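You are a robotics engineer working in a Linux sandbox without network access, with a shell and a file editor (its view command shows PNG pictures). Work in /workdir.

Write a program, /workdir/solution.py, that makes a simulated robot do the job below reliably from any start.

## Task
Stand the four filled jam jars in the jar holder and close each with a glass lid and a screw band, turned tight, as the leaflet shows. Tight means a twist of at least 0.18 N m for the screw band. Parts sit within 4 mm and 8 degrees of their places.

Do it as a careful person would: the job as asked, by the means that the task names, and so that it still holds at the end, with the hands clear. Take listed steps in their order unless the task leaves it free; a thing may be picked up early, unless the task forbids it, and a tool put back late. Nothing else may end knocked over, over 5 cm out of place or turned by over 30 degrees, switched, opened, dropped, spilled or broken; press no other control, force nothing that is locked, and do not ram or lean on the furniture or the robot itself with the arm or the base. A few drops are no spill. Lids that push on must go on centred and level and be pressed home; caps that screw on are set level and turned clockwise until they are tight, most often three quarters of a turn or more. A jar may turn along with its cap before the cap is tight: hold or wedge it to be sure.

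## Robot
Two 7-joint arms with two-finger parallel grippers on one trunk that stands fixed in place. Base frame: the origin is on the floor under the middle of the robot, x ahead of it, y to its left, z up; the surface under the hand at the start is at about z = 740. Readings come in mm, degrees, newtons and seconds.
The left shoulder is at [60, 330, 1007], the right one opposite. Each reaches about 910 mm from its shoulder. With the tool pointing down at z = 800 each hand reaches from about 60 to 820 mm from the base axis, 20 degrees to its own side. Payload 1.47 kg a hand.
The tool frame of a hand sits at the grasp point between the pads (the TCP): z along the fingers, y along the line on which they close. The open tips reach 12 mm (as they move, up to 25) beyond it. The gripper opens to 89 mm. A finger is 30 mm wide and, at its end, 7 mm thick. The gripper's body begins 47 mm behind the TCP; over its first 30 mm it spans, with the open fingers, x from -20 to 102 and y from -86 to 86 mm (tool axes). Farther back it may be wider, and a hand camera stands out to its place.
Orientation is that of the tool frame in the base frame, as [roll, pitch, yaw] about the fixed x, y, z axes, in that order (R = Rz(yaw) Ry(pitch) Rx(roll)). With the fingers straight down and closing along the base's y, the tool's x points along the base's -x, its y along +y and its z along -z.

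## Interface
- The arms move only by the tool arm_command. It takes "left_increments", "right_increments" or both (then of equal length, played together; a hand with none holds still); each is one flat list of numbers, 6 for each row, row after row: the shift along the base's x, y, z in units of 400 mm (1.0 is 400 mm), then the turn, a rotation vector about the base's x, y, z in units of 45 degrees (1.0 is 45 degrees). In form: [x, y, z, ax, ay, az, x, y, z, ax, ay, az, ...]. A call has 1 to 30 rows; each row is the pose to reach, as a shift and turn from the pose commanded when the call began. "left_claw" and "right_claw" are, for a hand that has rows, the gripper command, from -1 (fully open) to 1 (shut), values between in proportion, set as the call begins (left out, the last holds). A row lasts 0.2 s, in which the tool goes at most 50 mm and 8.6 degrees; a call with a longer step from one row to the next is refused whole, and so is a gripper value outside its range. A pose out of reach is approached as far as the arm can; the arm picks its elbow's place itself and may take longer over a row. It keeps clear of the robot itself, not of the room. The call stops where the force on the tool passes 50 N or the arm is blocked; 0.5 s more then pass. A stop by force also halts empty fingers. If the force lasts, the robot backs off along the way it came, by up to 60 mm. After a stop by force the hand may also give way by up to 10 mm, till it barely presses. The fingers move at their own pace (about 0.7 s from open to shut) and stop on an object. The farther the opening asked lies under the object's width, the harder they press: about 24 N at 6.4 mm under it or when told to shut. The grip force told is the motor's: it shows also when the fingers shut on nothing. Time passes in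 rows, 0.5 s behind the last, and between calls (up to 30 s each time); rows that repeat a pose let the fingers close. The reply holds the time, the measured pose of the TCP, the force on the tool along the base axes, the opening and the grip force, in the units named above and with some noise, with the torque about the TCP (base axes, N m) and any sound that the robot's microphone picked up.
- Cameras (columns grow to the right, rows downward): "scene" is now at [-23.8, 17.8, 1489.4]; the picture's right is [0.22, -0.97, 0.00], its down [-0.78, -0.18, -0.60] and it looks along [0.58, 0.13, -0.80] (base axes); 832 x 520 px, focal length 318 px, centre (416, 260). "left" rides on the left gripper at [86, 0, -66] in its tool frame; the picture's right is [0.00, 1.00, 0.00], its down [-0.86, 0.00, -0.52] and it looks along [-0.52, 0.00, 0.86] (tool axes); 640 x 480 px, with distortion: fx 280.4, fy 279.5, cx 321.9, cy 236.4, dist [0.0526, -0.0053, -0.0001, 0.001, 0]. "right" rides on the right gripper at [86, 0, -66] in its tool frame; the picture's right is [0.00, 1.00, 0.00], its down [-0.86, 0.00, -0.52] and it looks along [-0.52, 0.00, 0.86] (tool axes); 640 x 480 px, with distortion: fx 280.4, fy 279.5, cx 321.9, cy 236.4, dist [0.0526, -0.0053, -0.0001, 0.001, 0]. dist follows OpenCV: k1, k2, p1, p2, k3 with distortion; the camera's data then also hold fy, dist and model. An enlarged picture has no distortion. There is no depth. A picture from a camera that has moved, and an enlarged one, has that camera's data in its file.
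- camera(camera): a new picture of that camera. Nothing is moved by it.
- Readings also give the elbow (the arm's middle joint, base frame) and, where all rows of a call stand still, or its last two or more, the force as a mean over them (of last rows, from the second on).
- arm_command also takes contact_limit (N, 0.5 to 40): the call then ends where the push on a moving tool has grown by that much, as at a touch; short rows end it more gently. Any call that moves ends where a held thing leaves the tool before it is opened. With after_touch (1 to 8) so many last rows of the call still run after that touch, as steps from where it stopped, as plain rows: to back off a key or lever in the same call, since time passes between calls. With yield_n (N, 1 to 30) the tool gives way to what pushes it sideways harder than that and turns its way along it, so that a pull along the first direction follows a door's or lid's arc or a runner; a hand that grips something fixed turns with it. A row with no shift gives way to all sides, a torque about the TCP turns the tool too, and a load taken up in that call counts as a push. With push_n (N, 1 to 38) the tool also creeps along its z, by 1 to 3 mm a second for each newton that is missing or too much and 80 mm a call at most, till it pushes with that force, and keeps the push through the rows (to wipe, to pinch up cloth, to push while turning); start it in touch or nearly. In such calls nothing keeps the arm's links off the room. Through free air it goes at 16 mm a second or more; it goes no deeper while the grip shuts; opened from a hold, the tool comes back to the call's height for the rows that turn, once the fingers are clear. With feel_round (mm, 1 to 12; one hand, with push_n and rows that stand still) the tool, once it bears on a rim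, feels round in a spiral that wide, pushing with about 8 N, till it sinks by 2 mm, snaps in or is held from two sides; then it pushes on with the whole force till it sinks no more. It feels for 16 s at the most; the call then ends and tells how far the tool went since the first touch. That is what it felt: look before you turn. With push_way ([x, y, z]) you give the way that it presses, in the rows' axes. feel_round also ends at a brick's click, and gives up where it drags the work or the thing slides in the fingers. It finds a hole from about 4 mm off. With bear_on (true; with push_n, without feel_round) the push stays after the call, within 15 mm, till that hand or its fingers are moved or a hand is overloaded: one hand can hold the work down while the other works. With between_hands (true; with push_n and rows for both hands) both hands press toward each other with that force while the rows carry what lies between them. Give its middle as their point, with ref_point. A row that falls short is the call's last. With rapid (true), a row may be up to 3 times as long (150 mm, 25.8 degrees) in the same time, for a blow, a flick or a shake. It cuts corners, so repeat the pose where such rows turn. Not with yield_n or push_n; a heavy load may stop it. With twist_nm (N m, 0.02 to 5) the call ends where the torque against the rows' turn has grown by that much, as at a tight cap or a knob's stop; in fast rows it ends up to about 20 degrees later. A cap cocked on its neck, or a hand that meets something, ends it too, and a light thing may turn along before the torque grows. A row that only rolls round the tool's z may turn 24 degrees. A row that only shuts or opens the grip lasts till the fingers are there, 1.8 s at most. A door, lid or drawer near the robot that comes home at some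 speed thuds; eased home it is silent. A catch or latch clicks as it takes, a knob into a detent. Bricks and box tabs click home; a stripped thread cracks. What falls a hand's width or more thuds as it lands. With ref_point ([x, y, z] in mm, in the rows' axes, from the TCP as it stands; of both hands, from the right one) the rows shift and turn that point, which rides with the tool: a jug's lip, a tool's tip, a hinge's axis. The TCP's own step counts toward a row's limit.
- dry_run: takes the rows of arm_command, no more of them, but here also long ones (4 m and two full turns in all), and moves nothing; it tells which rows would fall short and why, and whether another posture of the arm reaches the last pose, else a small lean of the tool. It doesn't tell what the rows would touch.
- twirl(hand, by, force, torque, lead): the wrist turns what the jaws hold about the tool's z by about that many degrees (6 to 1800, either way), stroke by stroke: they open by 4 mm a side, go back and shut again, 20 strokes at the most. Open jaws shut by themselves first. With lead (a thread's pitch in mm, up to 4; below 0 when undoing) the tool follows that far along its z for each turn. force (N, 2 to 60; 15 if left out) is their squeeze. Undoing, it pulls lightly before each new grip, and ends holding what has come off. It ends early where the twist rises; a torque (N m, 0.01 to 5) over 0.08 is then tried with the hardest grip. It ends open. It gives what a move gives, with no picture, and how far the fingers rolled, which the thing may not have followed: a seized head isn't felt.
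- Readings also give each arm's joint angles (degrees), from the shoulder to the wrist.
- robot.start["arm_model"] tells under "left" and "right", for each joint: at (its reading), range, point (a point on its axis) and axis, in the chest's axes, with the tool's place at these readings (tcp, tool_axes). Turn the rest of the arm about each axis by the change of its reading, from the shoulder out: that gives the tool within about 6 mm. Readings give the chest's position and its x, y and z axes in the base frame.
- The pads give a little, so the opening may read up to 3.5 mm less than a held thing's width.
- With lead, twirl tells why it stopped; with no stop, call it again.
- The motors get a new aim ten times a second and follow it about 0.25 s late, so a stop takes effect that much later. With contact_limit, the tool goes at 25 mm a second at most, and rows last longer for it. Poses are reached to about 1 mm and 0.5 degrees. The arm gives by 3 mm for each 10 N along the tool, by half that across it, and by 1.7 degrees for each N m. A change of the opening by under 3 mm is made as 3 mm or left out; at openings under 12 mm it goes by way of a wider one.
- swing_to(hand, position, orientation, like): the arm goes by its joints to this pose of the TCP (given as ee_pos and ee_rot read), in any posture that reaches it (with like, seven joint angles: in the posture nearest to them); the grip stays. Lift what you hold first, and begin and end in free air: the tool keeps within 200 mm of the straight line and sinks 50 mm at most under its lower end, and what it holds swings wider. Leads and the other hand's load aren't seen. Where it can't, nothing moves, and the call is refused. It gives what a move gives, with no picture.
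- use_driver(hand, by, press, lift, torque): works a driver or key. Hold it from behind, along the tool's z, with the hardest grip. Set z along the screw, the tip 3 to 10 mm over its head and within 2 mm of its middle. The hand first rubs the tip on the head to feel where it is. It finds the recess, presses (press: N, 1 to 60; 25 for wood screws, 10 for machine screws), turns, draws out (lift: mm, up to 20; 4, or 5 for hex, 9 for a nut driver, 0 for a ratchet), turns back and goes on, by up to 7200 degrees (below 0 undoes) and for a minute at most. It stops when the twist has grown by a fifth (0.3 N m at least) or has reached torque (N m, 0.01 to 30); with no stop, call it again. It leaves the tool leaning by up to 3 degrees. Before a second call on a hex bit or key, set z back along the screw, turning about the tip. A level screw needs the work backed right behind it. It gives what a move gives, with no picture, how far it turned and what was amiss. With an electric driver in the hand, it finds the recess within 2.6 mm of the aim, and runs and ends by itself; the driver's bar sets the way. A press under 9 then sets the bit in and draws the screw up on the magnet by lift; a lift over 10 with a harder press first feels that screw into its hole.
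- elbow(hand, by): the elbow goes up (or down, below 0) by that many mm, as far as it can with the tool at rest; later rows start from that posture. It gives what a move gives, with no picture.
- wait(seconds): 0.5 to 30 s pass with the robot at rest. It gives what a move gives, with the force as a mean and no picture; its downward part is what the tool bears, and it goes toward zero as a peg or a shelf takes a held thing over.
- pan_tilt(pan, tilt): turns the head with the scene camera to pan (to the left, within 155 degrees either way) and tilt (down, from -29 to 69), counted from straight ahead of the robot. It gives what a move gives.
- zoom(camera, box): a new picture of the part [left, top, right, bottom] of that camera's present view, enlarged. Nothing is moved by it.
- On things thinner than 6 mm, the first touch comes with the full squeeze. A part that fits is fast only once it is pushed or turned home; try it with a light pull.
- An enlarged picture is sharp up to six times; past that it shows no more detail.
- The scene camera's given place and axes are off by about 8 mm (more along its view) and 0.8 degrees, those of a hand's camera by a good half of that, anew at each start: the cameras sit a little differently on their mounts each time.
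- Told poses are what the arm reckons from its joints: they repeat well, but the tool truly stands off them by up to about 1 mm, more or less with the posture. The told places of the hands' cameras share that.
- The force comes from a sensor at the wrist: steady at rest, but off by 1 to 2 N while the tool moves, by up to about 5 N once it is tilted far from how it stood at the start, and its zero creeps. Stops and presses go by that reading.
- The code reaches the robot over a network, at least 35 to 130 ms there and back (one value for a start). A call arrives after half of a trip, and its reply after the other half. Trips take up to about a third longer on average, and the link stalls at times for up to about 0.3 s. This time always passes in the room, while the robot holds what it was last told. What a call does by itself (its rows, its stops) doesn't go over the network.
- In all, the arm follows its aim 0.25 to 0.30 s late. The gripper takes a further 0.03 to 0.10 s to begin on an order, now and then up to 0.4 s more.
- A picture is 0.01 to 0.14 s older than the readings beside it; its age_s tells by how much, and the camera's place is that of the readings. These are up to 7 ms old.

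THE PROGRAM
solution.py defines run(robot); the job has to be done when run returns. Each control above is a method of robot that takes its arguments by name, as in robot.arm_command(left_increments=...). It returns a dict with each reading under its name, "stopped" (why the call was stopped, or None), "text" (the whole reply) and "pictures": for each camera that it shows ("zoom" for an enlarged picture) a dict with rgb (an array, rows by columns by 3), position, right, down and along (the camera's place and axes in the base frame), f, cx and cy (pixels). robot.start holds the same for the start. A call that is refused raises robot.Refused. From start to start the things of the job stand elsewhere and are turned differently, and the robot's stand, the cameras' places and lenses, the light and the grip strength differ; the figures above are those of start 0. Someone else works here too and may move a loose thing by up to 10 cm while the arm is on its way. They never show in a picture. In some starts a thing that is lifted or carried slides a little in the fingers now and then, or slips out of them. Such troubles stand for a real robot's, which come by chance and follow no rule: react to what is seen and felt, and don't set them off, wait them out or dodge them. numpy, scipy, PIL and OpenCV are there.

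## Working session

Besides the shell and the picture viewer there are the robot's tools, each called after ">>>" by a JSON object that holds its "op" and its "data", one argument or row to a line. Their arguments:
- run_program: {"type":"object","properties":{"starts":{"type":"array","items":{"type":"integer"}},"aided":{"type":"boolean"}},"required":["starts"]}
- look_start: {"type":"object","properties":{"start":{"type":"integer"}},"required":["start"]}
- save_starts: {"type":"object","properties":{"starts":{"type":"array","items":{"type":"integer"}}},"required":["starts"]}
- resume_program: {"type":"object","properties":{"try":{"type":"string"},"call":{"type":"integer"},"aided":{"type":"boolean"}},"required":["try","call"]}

Start 0 reads:
t: 0.0
left_ee_pos: [465.3, 440.8, 1017.9]
left_ee_rot: [180.0, 0.0, -179.9]
left_ft_force: [0.0, 0.0, 0.0]
left_moment: [0.0, 0.0, 0.0]
left_finger_gap: 88.9
left_finger_force: 0.1
left_joint angles: [-64.8, -16.0, 44.4, 120.0, 11.7, 72.0, 154.8]
left_elbow: [74.0, 273.9, 1299.0]
right_ee_pos: [459.9, -53.8, 1013.2]
right_ee_rot: [180.0, 0.0, 180.0]
right_ft_force: [0.0, 0.0, 0.0]
right_moment: [0.0, 0.0, 0.0]
right_finger_gap: 88.9
right_finger_force: 0.1
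right_joint angles: [29.5, 1.6, 5.2, 107.4, -0.2, 71.0, -145.3]
right_elbow: [110.9, -296.0, 1298.0]
chest position: [-0.1, -0.1, 1007.0]
chest axes: [[1.0, 0.0004, 0.0], [-0.0004, 1.0, 0.0], [0.0, 0.0, 1.0]]
head pan, tilt: [12.8, 53.3]
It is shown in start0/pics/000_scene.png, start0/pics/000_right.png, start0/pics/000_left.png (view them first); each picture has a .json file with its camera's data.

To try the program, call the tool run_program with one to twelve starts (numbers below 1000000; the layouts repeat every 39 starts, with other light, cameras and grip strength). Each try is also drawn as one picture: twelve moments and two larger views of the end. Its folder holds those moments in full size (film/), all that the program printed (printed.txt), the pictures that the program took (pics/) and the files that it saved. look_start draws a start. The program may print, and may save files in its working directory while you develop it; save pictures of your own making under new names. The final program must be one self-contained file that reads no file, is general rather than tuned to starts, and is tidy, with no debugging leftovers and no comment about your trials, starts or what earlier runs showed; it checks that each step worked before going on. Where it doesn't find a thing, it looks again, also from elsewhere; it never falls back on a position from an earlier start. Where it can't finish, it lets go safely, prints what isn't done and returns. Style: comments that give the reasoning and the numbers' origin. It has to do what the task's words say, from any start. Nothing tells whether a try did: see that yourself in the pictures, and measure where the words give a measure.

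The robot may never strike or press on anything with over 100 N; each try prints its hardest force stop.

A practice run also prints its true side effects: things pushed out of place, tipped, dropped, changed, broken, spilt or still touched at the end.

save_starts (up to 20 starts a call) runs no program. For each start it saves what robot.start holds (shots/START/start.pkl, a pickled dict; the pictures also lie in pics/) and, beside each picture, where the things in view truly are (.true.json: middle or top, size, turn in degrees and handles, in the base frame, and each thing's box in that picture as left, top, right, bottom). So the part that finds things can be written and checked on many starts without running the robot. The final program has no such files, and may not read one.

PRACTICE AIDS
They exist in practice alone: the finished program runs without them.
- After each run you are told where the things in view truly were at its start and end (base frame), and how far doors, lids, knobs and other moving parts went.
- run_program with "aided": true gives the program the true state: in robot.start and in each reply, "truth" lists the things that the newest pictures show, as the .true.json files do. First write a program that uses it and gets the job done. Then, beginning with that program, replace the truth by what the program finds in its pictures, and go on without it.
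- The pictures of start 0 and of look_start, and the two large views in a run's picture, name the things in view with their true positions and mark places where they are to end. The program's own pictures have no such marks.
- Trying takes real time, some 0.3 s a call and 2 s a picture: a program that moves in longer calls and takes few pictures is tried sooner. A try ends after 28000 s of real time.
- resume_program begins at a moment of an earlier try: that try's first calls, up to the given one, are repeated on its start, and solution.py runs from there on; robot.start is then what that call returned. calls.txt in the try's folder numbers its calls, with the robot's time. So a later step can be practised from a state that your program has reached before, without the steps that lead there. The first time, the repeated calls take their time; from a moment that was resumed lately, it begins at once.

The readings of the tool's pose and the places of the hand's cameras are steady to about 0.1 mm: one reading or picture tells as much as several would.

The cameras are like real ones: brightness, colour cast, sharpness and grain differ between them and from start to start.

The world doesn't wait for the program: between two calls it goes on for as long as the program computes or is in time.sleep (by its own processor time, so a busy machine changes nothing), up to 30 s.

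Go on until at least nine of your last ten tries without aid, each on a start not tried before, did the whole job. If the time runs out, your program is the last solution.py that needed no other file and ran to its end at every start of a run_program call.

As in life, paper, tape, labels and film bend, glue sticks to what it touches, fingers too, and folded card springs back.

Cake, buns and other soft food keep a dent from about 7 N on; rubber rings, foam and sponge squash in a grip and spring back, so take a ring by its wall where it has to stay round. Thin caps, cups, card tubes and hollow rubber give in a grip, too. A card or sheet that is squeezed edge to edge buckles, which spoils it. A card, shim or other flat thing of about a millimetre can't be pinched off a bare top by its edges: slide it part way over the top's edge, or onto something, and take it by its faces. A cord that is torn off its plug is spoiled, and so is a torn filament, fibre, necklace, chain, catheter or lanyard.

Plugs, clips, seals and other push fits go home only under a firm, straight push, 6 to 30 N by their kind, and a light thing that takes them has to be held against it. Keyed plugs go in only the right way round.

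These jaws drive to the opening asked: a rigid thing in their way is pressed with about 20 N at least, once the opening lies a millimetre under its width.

```bash
cd /workdir; ls -laR . | head -50; for f in start0/pics/*.json; do echo $f; cat $f; echo; done; nproc; free -g; python3 -V; pip list 2>/dev/null
```

```text
.:
total 16
drwxr-xr-x  4 agent agent 4096 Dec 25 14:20 .
drwxr-xr-x 22 root  root  4096 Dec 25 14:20 ..
drwxr-xr-x  2 agent agent 4096 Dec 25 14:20 pics
drwxr-xr-x  3 agent agent 4096 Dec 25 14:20 start0

./pics:
total 8
drwxr-xr-x 2 agent agent 4096 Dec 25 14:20 .
drwxr-xr-x 4 agent agent 4096 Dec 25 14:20 ..

./start0:
total 12
drwxr-xr-x 3 agent agent 4096 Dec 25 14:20 .
drwxr-xr-x 4 agent agent 4096 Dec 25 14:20 ..
drwxr-xr-x 2 agent agent 4096 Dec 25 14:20 pics

./start0/pics:
total 1412
drwxr-xr-x 2 agent agent   4096 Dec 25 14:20 .
drwxr-xr-x 3 agent agent   4096 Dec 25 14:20 ..
-rw-r--r-- 1 agent agent    269 Jan  1  1970 000_left.json
-rw-r--r-- 1 agent agent 375490 Jan  1  1970 000_left.png
-rw-r--r-- 1 agent agent    273 Jan  1  1970 000_right.json
-rw-r--r-- 1 agent agent 383213 Jan  1  1970 000_right.png
-rw-r--r-- 1 agent agent    194 Jan  1  1970 000_scene.json
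-rw-r--r-- 1 agent agent 663266 Jan  1  1970 000_scene.png
start0/pics/000_left.json
{"position": [379.1, 440.3, 1083.9], "right": [-0.0, 1.0, -0.0011], "down": [0.8561, 0.0005, 0.5169], "along": [0.5169, -0.0009, -0.8561], "f": 280.4, "cx": 321.9, "cy": 236.4, "fy": 279.5, "dist": [0.0526, -0.0053, -0.0001, 0.001, 0], "model": "radial", "age_s": 0.04}
start0/pics/000_right.json
{"position": [372.7, -53.7, 1079.0], "right": [0.0004, 1.0, -0.0004], "down": [0.8558, -0.0001, 0.5173], "along": [0.5173, -0.0005, -0.8558], "f": 280.4, "cx": 321.9, "cy": 236.4, "fy": 279.5, "dist": [0.0526, -0.0053, -0.0001, 0.001, 0], "model": "radial", "age_s": 0.036}
start0/pics/000_scene.json
{"position": [-23.8, 17.8, 1489.4], "right": [0.2228, -0.9749, 0.0], "down": [-0.7812, -0.1785, -0.5982], "along": [0.5832, 0.1333, -0.8014], "f": 317.9, "cx": 416.0, "cy": 260.0, "age_s": 0.02}
2
               total        used        free      shared  buff/cache   available
Mem:               3           0           3           0           0           3
Swap:              0           0           0
Python 3.13.15
```

View /workdir/start0/pics/000_scene.png

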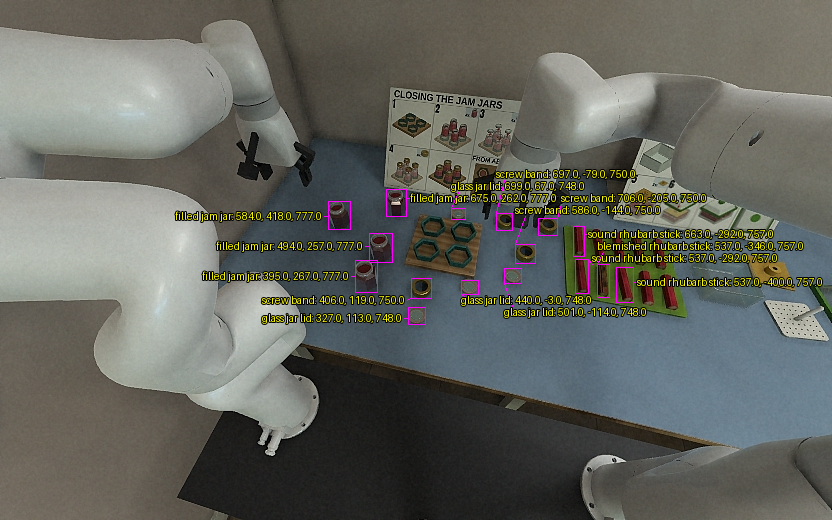

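View /workdir/start0/pics/000_right.png

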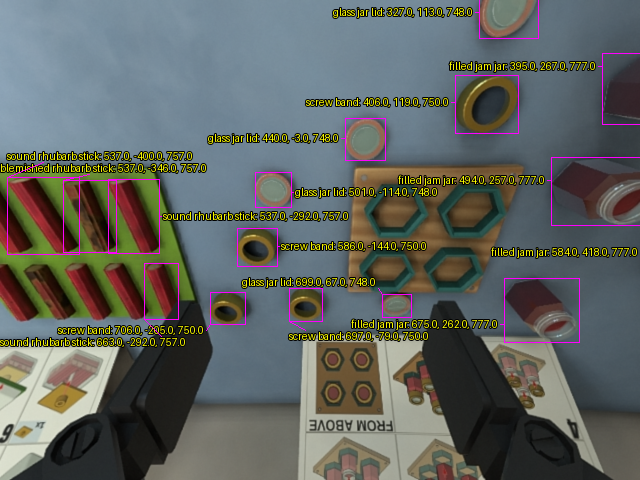

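View /workdir/start0/pics/000_left.png

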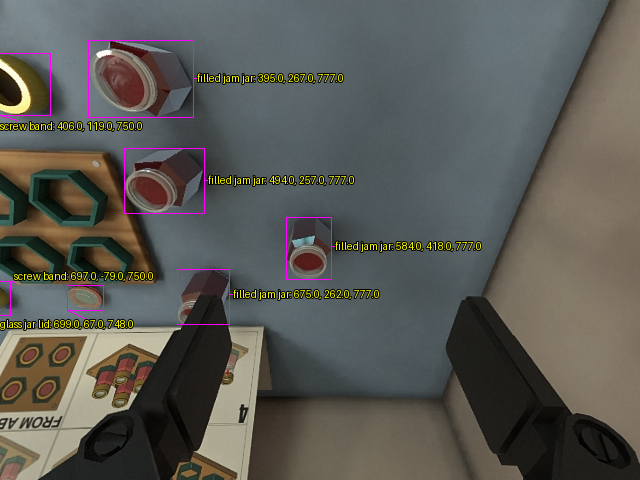

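>>> {"op": "save_starts", "data": {
  "starts": [0,1,2,3,4,5,6,7,8,9,10,11,12,13,14,15,16,17,18,19]
}}

```text
shots/0: start.pkl, pics/000_scene.true.json, pics/000_right.true.json, pics/000_left.true.json
shots/1: start.pkl, pics/000_scene.true.json, pics/000_right.true.json, pics/000_left.true.json
shots/2: start.pkl, pics/000_scene.true.json, pics/000_right.true.json, pics/000_left.true.json
shots/3: start.pkl, pics/000_scene.true.json, pics/000_right.true.json, pics/000_left.true.json
shots/4: start.pkl, pics/000_scene.true.json, pics/000_right.true.json, pics/000_left.true.json
shots/5: start.pkl, pics/000_scene.true.json, pics/000_right.true.json, pics/000_left.true.json
shots/6: start.pkl, pics/000_scene.true.json, pics/000_right.true.json, pics/000_left.true.json
shots/7: start.pkl, pics/000_scene.true.json, pics/000_right.true.json, pics/000_left.true.json
shots/8: start.pkl, pics/000_scene.true.json, pics/000_right.true.json, pics/000_left.true.json
shots/9: start.pkl, pics/000_scene.true.json, pics/000_right.true.json, pics/000_left.true.json
shots/10: start.pkl, pics/000_scene.true.json, pics/000_right.true.json, pics/000_left.true.json
shots/11: start.pkl, pics/000_scene.true.json, pics/000_right.true.json, pics/000_left.true.json
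shots/12: start.pkl, pics/000_scene.true.json, pics/000_right.true.json, pics/000_left.true.json
shots/13: start.pkl, pics/000_scene.true.json, pics/000_right.true.json, pics/000_left.true.json
shots/14: start.pkl, pics/000_scene.true.json, pics/000_right.true.json, pics/000_left.true.json
shots/15: start.pkl, pics/000_scene.true.json, pics/000_right.true.json, pics/000_left.true.json
shots/16: start.pkl, pics/000_scene.true.json, pics/000_right.true.json, pics/000_left.true.json
shots/17: start.pkl, pics/000_scene.true.json, pics/000_right.true.json, pics/000_left.true.json
shots/18: start.pkl, pics/000_scene.true.json, pics/000_right.true.json, pics/000_left.true.json
shots/19: start.pkl, pics/000_scene.true.json, pics/000_right.true.json, pics/000_left.true.json
```

```bash
cd /workdir; cat > solution.py <<'EOF'
import pickle
def run(robot):
    s = robot.start
    print({k:(v if k not in ('pictures',) else list(v)) for k,v in s.items()})
    r = robot.zoom(camera='scene', box=[380,80,540,200])
    print(r['text'])
    r = robot.zoom(camera='scene', box=[380,180,540,300])
    r = robot.zoom(camera='right', box=[290,330,590,480])
    r = robot.zoom(camera='right', box=[330,150,530,300])
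    r = robot.zoom(camera='right', box=[440,0,560,140])
    r = robot.zoom(camera='left', box=[80,30,220,130])
    print({k:(v if k not in ('pictures',) else {a:{c:(d if c!='rgb' else d.shape) for c,d in b.items()} for a,b in v.items()}) for k,v in r.items()})
EOF
```

```text
(no output)
```

>>> {"op": "run_program", "data": {
  "starts": [0],
  "aided": true
}}

```text
start 0: the program ran to its end; ended at 1 s after 6 calls; force stops 0; side effects: none; picture: runs/002_start0/film.png
truly, at the start (base frame, mm): filled jam jar middle [395.0, 267.0, 777.0], turned -42.0 degrees; glass jar lid middle [501.0, -114.0, 748.0], turned -170.0 degrees; filled jam jar middle [494.0, 257.0, 777.0], turned -145.0 degrees; glass jar lid middle [327.0, 113.0, 748.0], turned 173.0 degrees; filled jam jar middle [675.0, 262.0, 777.0], turned 166.0 degrees; glass jar lid middle [440.0, -3.0, 748.0], turned -156.0 degrees; filled jam jar middle [584.0, 418.0, 777.0], turned 105.0 degrees; glass jar lid middle [699.0, 67.0, 748.0], turned -67.0 degrees; screw band middle [406.0, 119.0, 750.0], turned 128.0 degrees; screw band middle [586.0, -144.0, 750.0], turned -36.0 degrees; screw band middle [706.0, -205.0, 750.0], turned 105.0 degrees; screw band middle [697.0, -79.0, 750.0], turned 139.0 degrees; sound rhubarb stick middle [537.0, -292.0, 757.0], turned 3.0 degrees; blemished rhubarb stick middle [537.0, -346.0, 757.0], turned -2.0 degrees; sound rhubarb stick middle [663.0, -292.0, 757.0], turned 0.0 degrees; sound rhubarb stick middle [537.0, -400.0, 757.0], turned 4.0 degrees
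truly, at the end (base frame, mm): filled jam jar middle [395.0, 267.0, 777.0], turned -42.0 degrees; glass jar lid middle [501.0, -114.0, 748.0], turned -170.0 degrees; filled jam jar middle [494.0, 257.0, 777.0], turned -145.0 degrees; glass jar lid middle [327.0, 113.0, 748.0], turned 173.0 degrees; filled jam jar middle [675.0, 262.0, 777.0], turned 166.0 degrees; glass jar lid middle [440.0, -3.0, 748.0], turned -156.0 degrees; filled jam jar middle [584.0, 418.0, 777.0], turned 105.0 degrees; glass jar lid middle [699.0, 67.0, 748.0], turned -67.0 degrees; screw band middle [406.0, 119.0, 750.0], turned 128.0 degrees; screw band middle [586.0, -144.0, 750.0], turned -36.0 degrees; screw band middle [706.0, -205.0, 750.0], turned 105.0 degrees; screw band middle [697.0, -79.0, 750.0], turned 139.0 degrees; sound rhubarb stick middle [537.0, -292.0, 757.0], turned 3.0 degrees; blemished rhubarb stick middle [537.0, -346.0, 757.0], turned -2.0 degrees; sound rhubarb stick middle [663.0, -292.0, 757.0], turned 0.0 degrees; sound rhubarb stick middle [537.0, -400.0, 757.0], turned 4.0 degrees
, 'tilt': 0, 'foot_top_z': [740.0, 814.0]}, {'name': 'glass jar lid', 'centre': [501.0, -114.0, 748.0], 'size': [44.0, 44.0, 16.0], 'yaw': -170.0, 'tilt': 0, 'foot_top_z': [740.0, 755.0]}, {'name': 'filled jam jar', 'centre': [494.0, 257.0, 777.0], 'size': [60.0, 52.0, 74.0], 'yaw': -145.0, 'tilt': 0, 'foot_top_z': [740.0, 814.0]}, {'name': 'glass jar lid', 'centre': [327.0, 113.0, 748.0], 'size': [44.0, 44.0, 16.0], 'yaw': 173.0, 'tilt': 0, 'foot_top_z': [740.0, 755.0]}, {'name': 'filled jam jar', 'centre': [675.0, 262.0, 777.0], 'size': [60.0, 52.0, 74.0], 'yaw': 166.0, 'tilt': 0, 'foot_top_z': [740.0, 814.0]}, {'name': 'glass jar lid', 'centre': [440.0, -3.0, 748.0], 'size': [44.0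, 44.0, 16.0], 'yaw': -156.0, 'tilt': 0, 'foot_top_z': [740.0, 755.0]}, {'name': 'filled jam jar', 'centre': [584.0, 418.0, 777.0], 'size': [60.0, 52.0, 74.0], 'yaw': 105.0, 'tilt': 0, 'foot_top_z': [740.0, 814.0]}, {'name': 'glass jar lid', 'centre': [699.0, 67.0, 748.0], 'size': [44.0, 44.0, 16.0], 'yaw': -67.0, 'tilt': 0, 'foot_top_z': [740.0, 755.0]}, {'name': 'screw band', 'centre': [406.0, 119.0, 750.0], 'size': [51.0, 52.0, 20.0], 'yaw': 128.0, 'tilt': 0, 'foot_top_z': [740.0, 760.0]}, {'name': 'screw band', 'centre': [586.0, -144.0, 750.0], 'size': [51.0, 52.0, 20.0], 'yaw': -36.0, 'tilt': 0, 'foot_top_z': [740.0, 760.0]}, {'name': 'screw band', 'centre': [706.0, -205.0, 750.0], 'size': [51.0, 52.0, 20.0], 'yaw': 105.0, 'tilt': 0, 'foot_top_z': [740.0, 760.0]}, {'name': 'screw band', 'centre': [697.0, -79.0, 750.0], 'size': [51.0, 52.0, 20.0], 'yaw': 139.0, 'tilt': 0, 'foot_top_z': [740.0, 760.0]}, {'name': 'sound rhubarb stick', 'centre': [537.0, -292.0, 757.0], 'size': [97.0, 21.0, 18.0], 'yaw': 3.0, 'tilt': 0, 'foot_top_z': [748.0, 766.0]}, {'name': 'blemished rhubarb stick', 'centre': [537.0, -346.0, 757.0], 'size': [93.0, 21.0, 18.0], 'yaw': -2.0, 'tilt': 0, 'foot_top_z': [748.0, 766.0]}, {'name': 'sound rhubarb stick', 'centre': [663.0, -292.0, 757.0], 'size': [97.0, 21.0, 18.0], 'yaw': 0.0, 'tilt': 0, 'foot_top_z': [748.0, 766.0]}, {'name': 'sound rhubarb stick', 'centre': [537.0, -400.0, 757.0], 'size': [97.0, 21.0, 18.0], 'yaw': 4.0, 'tilt': 0, 'foot_top_z': [748.0, 766.0]}], 'pictures': {'zoom': {'position': array([ 379.2,  440.2, 1083.8]), 'right': array([ 4.0e-04,  1.0e+00, -1.3e-03]), 'down': array([8.561e-01, 3.000e-04, 5.168e-01]), 'along': array([ 0.5168, -0.0012, -0.8561]), 'f': 1337.7, 'cx': 1112.2, 'cy': 963.9, 'age_s': 0.024, 'rgb': (480, 640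, 3)}}}
```

```bash
cd /workdir; ls -R runs | head -60; head -c 6000 runs/002_start0/printed.txt; echo; cat runs/002_start0/calls.txt; cat shots/0/pics/000_scene.true.json; python3 -c "import numpy, scipy, cv2, PIL; print(numpy.__version__, scipy.__version__, cv2.__version__)"; python3 -c "import torch" ; python3 -c "import sklearn"; python3 -c "import matplotlib"; which gcc g++ cc
```

```text
runs:
002_start0

runs/002_start0:
calls.txt
film
film.png
pics
printed.txt
solution.py

runs/002_start0/film:
00_0s.png
01_0s.png
02_0s.png
03_0s.png
04_0s.png
05_0s.png
06_1s.png
07_1s.png
08_1s.png
09_1s.png
10_1s.png
11_1s.png

runs/002_start0/pics:
000_left.json
000_left.png
000_right.json
000_right.png
000_scene.json
000_scene.png
001_zoom.json
001_zoom.png
002_zoom.json
002_zoom.png
003_zoom.json
003_zoom.png
004_zoom.json
004_zoom.png
005_zoom.json
005_zoom.png
006_zoom.json
006_zoom.png
{'stopped': None, 'text': 't: 0.0\nleft_ee_pos: [465.3, 440.8, 1017.9]\nleft_ee_rot: [180.0, 0.0, -179.9]\nleft_ft_force: [0.0, 0.0, 0.0]\nleft_moment: [0.0, 0.0, 0.0]\nleft_finger_gap: 88.9\nleft_finger_force: 0.1\nleft_joint angles: [-64.8, -16.0, 44.4, 120.0, 11.7, 72.0, 154.8]\nleft_elbow: [74.0, 273.9, 1299.0]\nright_ee_pos: [459.9, -53.8, 1013.2]\nright_ee_rot: [180.0, 0.0, 180.0]\nright_ft_force: [0.0, 0.0, 0.0]\nright_moment: [0.0, 0.0, 0.0]\nright_finger_gap: 88.9\nright_finger_force: 0.1\nright_joint angles: [29.5, 1.6, 5.2, 107.4, -0.2, 71.0, -145.3]\nright_elbow: [110.9, -296.0, 1298.0]\nchest position: [-0.1, -0.1, 1007.0]\nchest axes: [[1.0, 0.0004, 0.0], [-0.0004, 1.0, 0.0], [0.0, 0.0, 1.0]]\nhead pan, tilt: [12.8, 53.3]', 't': 0.0, 'left_ee_pos': [465.3, 440.8, 1017.9], 'left_ee_rot': [180.0, 0.0, -179.9], 'left_ft_force': [0.0, 0.0, 0.0], 'left_moment': [0.0, 0.0, 0.0], 'left_finger_gap':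 88.9, 'left_finger_force': 0.1, 'left_joint angles': [-64.8, -16.0, 44.4, 120.0, 11.7, 72.0, 154.8], 'left_elbow': [74.0, 273.9, 1299.0], 'right_ee_pos': [459.9, -53.8, 1013.2], 'right_ee_rot': [180.0, 0.0, 180.0], 'right_ft_force': [0.0, 0.0, 0.0], 'right_moment': [0.0, 0.0, 0.0], 'right_finger_gap': 88.9, 'right_finger_force': 0.1, 'right_joint angles': [29.5, 1.6, 5.2, 107.4, -0.2, 71.0, -145.3], 'right_elbow': [110.9, -296.0, 1298.0], 'chest position': [-0.1, -0.1, 1007.0], 'chest axes': [[1.0, 0.0004, 0.0], [-0.0004, 1.0, 0.0], [0.0, 0.0, 1.0]], 'head pan, tilt': [12.8, 53.3], 'truth': [{'name': 'filled jam jar', 'centre': [395.0, 267.0, 777.0], 'size': [60.0, 52.0, 74.0], 'yaw': -42.0, 'tilt': 0, 'foot_top_z': [740.0, 814.0]}, {'name': 'glass jar lid', 'centre': [501.0, -114.0, 748.0], 'size': [44.0, 44.0, 16.0], 'yaw': -170.0, 'tilt': 0, 'foot_top_z': [740.0, 755.0]}, {'name': 'filled jam jar', 'centre': [494.0, 257.0, 777.0], 'size': [60.0, 52.0, 74.0], 'yaw': -145.0, 'tilt': 0, 'foot_top_z': [740.0, 814.0]}, {'name': 'glass jar lid', 'centre': [327.0, 113.0, 748.0], 'size': [44.0, 44.0, 16.0], 'yaw': 173.0, 'tilt': 0, 'foot_top_z': [740.0, 755.0]}, {'name': 'filled jam jar', 'centre': [675.0, 262.0, 777.0], 'size': [60.0, 52.0, 74.0], 'yaw': 166.0, 'tilt': 0, 'foot_top_z': [740.0, 814.0]}, {'name': 'glass jar lid', 'centre': [440.0, -3.0, 748.0], 'size': [44.0, 44.0, 16.0], 'yaw': -156.0, 'tilt': 0, 'foot_top_z': [740.0, 755.0]}, {'name': 'filled jam jar', 'centre': [584.0, 418.0, 777.0], 'size': [60.0, 52.0, 74.0], 'yaw': 105.0, 'tilt': 0, 'foot_top_z': [740.0, 814.0]}, {'name': 'glass jar lid', 'centre': [699.0, 67.0, 748.0], 'size': [44.0, 44.0, 16.0], 'yaw': -67.0, 'tilt': 0, 'foot_top_z': [740.0, 755.0]}, {'name': 'screw band', 'centre': [406.0, 119.0, 750.0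], 'size': [51.0, 52.0, 20.0], 'yaw': 128.0, 'tilt': 0, 'foot_top_z': [740.0, 760.0]}, {'name': 'screw band', 'centre': [586.0, -144.0, 750.0], 'size': [51.0, 52.0, 20.0], 'yaw': -36.0, 'tilt': 0, 'foot_top_z': [740.0, 760.0]}, {'name': 'screw band', 'centre': [706.0, -205.0, 750.0], 'size': [51.0, 52.0, 20.0], 'yaw': 105.0, 'tilt': 0, 'foot_top_z': [740.0, 760.0]}, {'name': 'screw band', 'centre': [697.0, -79.0, 750.0], 'size': [51.0, 52.0, 20.0], 'yaw': 139.0, 'tilt': 0, 'foot_top_z': [740.0, 760.0]}, {'name': 'sound rhubarb stick', 'centre': [537.0, -292.0, 757.0], 'size': [97.0, 21.0, 18.0], 'yaw': 3.0, 'tilt': 0, 'foot_top_z': [748.0, 766.0]}, {'name': 'blemished rhubarb stick', 'centre': [537.0, -346.0, 757.0], 'size': [93.0, 21.0, 18.0], 'yaw': -2.0, 'tilt': 0, 'foot_top_z': [748.0, 766.0]}, {'name': 'sound rhubarb stick', 'centre': [663.0, -292.0, 757.0], 'size': [97.0, 21.0, 18.0], 'yaw': 0.0, 'tilt': 0, 'foot_top_z': [748.0, 766.0]}, {'name': 'sound rhubarb stick', 'centre': [537.0, -400.0, 757.0], 'size': [97.0, 21.0, 18.0], 'yaw': 4.0, 'tilt': 0, 'foot_top_z': [748.0, 766.0]}], 'pictures': ['scene', 'right', 'left'], 'arm_model': {'left': {'at': [-64.79, -15.98, 44.41, 120.02, 11.71, 71.96, 154.84], 'range': [[-175.0, 175.0], [-116.0, 118.0], [-175.0, 175.0], [-3.0, 181.0], [-175.0, 175.0], [-95.0, 178.0], [-175.0, 175.0]], 'point': [[60.0, 330.0, 0.0], [60.0, 330.0, 0.0], [25.6, 257.0, 281.7], [74.2, 274.0, 292.0], [396.8, 408.4, 257.7], [396.8, 408.4, 257.7], [465.5, 440.7, 160.7]], 'axis': [[0.0, 0.0, -1.0], [-0.9048, 0.4259, 0.0], [0.1173, 0.2491, -0.9613], [-0.3599, 0.9129, 0.1927], [-0.8601, -0.4046, 0.3106], [-0.4258, 0.9048, -0.0003], [0.0008, 0.0007, 1.0]], 'slides': [False, False, False, False, False, False, False], 'tcp': [465.4, 440.6, 10.9], 'tool_axes':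 [[-1.0, -0.0008, 0.0008], [-0.0008, 1.0, -0.0007], [-0.0008, -0.0007, -1.0]]}, 'right': {'at': [29.48, 1.64, 5.21, 107.4, -0.17, 70.97, -145.27], 'range': [[-175.0, 175.0], [-116.0, 118.0], [-175.0, 175.0], [-3.0, 181.0], [-175.0, 175.0], [-95.0, 178.0], [-175.0, 175.0]], 'point': [[60.0, -330.0, 0.0], [60.0, -330.0, 0.0], [67.3, -325.9, 292.9], [110.4, -296.0, 291.4], [397.4, -97.3, 252.9], [397.4, -97.3, 252.9], [459.8, -54.0, 155.9]], 'axis': [[0.0, 0.0, 1.0], [-0.4921, 0.8705, 0.0], [0.0249, 0.0141, 0.9996], [-0.5691, 0.8222, 0.0026], [0.7768, 0.5387, -0.3262], [-0.5699, 0.8217, -0.0002], [0.0, -0.0002, -1.0]], 'slides': [False, False, False, False, False, False, False], 'tcp': [459.9, -54.0, 6.1], 'tool_axes': [[-1.0, -0.0002, 0.0], [-0.0002, 1.0, -0.0002], [0.0, -0.0002, -1.0]]}}}
4.33 times; it has an f, cx and cy of its own
{'stopped': None, 'text': '4.77 times; it has an f, cx and cy of its own', '4.77 times; it has an f, cx and cy of its own': '', 'truth': [{'name': 'filled jam jar', 'centre': [395.0, 267.0, 777.0], 'size': [60.0, 52.0, 74.0], 'yaw': -42.0, 'tilt': 0, 'foot_top_z': [740.0, 814.0]}, {'name': 'glass jar lid', 'centre': [501.0, -114.0, 748.0], 'size': [44.0, 44.0, 16.0], 'yaw': -170.0, 'tilt': 0, 'foot_top_z': [740.0, 755.0]}, {'name': 'filled jam jar', 'centre': [494.0, 257.0, 777.0], 'size': [60.0, 52.0, 74.0], 'yaw': -145.0, 'tilt': 0, 'foot_top_z': [740.0, 814.0]}, {'name': 'glass jar lid', 'centre': [327.0, 113.0, 74
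1 0.1 s zoom
2 0.2 s zoom
3 0.3 s zoom
4 0.5 s zoom
5 0.6 s zoom
6 0.7 s zoom
{"time_s": 0.0, "things": [{"name": "filled jam jar", "centre": [395.0, 267.0, 777.0], "size": [60.0, 52.0, 74.0], "yaw": -42.0, "tilt": 0, "foot_top_z": [740.0, 814.0], "box": [355, 260, 377, 292]}, {"name": "glass jar lid", "centre": [501.0, -114.0, 748.0], "size": [44.0, 44.0, 16.0], "yaw": -170.0, "tilt": 0, "foot_top_z": [740.0, 755.0], "box": [504, 268, 521, 283]}, {"name": "filled jam jar", "centre": [494.0, 257.0, 777.0], "size": [60.0, 52.0, 74.0], "yaw": -145.0, "tilt": 0, "foot_top_z": [740.0, 814.0], "box": [369, 233, 392, 262]}, {"name": "glass jar lid", "centre": [327.0, 113.0, 748.0], "size": [44.0, 44.0, 16.0], "yaw": 173.0, "tilt": 0, "foot_top_z": [740.0, 755.0], "box": [408, 307, 425, 324]}, {"name": "filled jam jar", "centre": [675.0, 262.0, 777.0], "size": [60.0, 52.0, 74.0], "yaw": 166.0, "tilt": 0, "foot_top_z": [740.0, 814.0], "box": [386, 189, 406, 216]}, {"name": "glass jar lid", "centre": [440.0, -3.0, 748.0], "size": [44.0, 44.0, 16.0], "yaw": -156.0, "tilt": 0, "foot_top_z": [740.0, 755.0], "box": [461, 280, 478, 294]}, {"name": "filled jam jar", "centre": [584.0, 418.0, 777.0], "size": [60.0, 52.0, 74.0], "yaw": 105.0, "tilt": 0, "foot_top_z": [740.0, 814.0], "box": [328, 201, 350, 229]}, {"name": "glass jar lid", "centre": [699.0, 67.0, 748.0], "size": [44.0, 44.0, 16.0], "yaw": -67.0, "tilt": 0, "foot_top_z": [740.0, 755.0], "box": [451, 208, 465, 219]}, {"name": "screw band", "centre": [406.0, 119.0, 750.0], "size": [51.0, 52.0, 20.0], "yaw": 128.0, "tilt": 0, "foot_top_z": [740.0, 760.0], "box": [411, 278, 431, 298]}, {"name": "screw band", "centre": [586.0, -144.0, 750.0], "size": [51.0, 52.0, 20.0], "yaw": -36.0, "tilt": 0, "foot_top_z": [740.0, 760.0], "box":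 [515, 244, 535, 263]}, {"name": "screw band", "centre": [706.0, -205.0, 750.0], "size": [51.0, 52.0, 20.0], "yaw": 105.0, "tilt": 0, "foot_top_z": [740.0, 760.0], "box": [538, 218, 557, 235]}, {"name": "screw band", "centre": [697.0, -79.0, 750.0], "size": [51.0, 52.0, 20.0], "yaw": 139.0, "tilt": 0, "foot_top_z": [740.0, 760.0], "box": [496, 213, 512, 230]}, {"name": "sound rhubarb stick", "centre": [537.0, -292.0, 757.0], "size": [97.0, 21.0, 18.0], "yaw": 3.0, "tilt": 0, "foot_top_z": [748.0, 766.0], "box": [575, 259, 588, 293]}, {"name": "blemished rhubarb stick", "centre": [537.0, -346.0, 757.0], "size": [93.0, 21.0, 18.0], "yaw": -2.0, "tilt": 0, "foot_top_z": [748.0, 766.0], "box": [597, 264, 609, 297]}, {"name": "sound rhubarb stick", "centre": [663.0, -292.0, 757.0], "size": [97.0, 21.0, 18.0], "yaw": 0.0, "tilt": 0, "foot_top_z": [748.0, 766.0], "box": [573, 226, 584, 256]}, {"name": "sound rhubarb stick", "centre": [537.0, -400.0, 757.0], "size": [97.0, 21.0, 18.0], "yaw": 4.0, "tilt": 0, "foot_top_z": [748.0, 766.0], "box": [616, 267, 633, 302]}]}2.3.5 1.16.1 4.12.0Traceback (most recent call last):
  File "<string>", line 1, in <module>
    import torch
ModuleNotFoundError: No module named 'torch'
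Traceback (most recent call last):
  File "<string>", line 1, in <module>
    import sklearn
ModuleNotFoundError: No module named 'sklearn'
Traceback (most recent call last):
  File "<string>", line 1, in <module>
    import matplotlib
ModuleNotFoundError: No module named 'matplotlib'
which: no gcc in (/usr/local/sbin:/usr/local/bin:/usr/sbin:/usr/bin:/sbin:/bin)
which: no g++ in (/usr/local/sbin:/usr/local/bin:/usr/sbin:/usr/bin:/sbin:/bin)
which: no cc in (/usr/local/sbin:/usr/local/bin:/usr/sbin:/usr/bin:/sbin:/bin)
```

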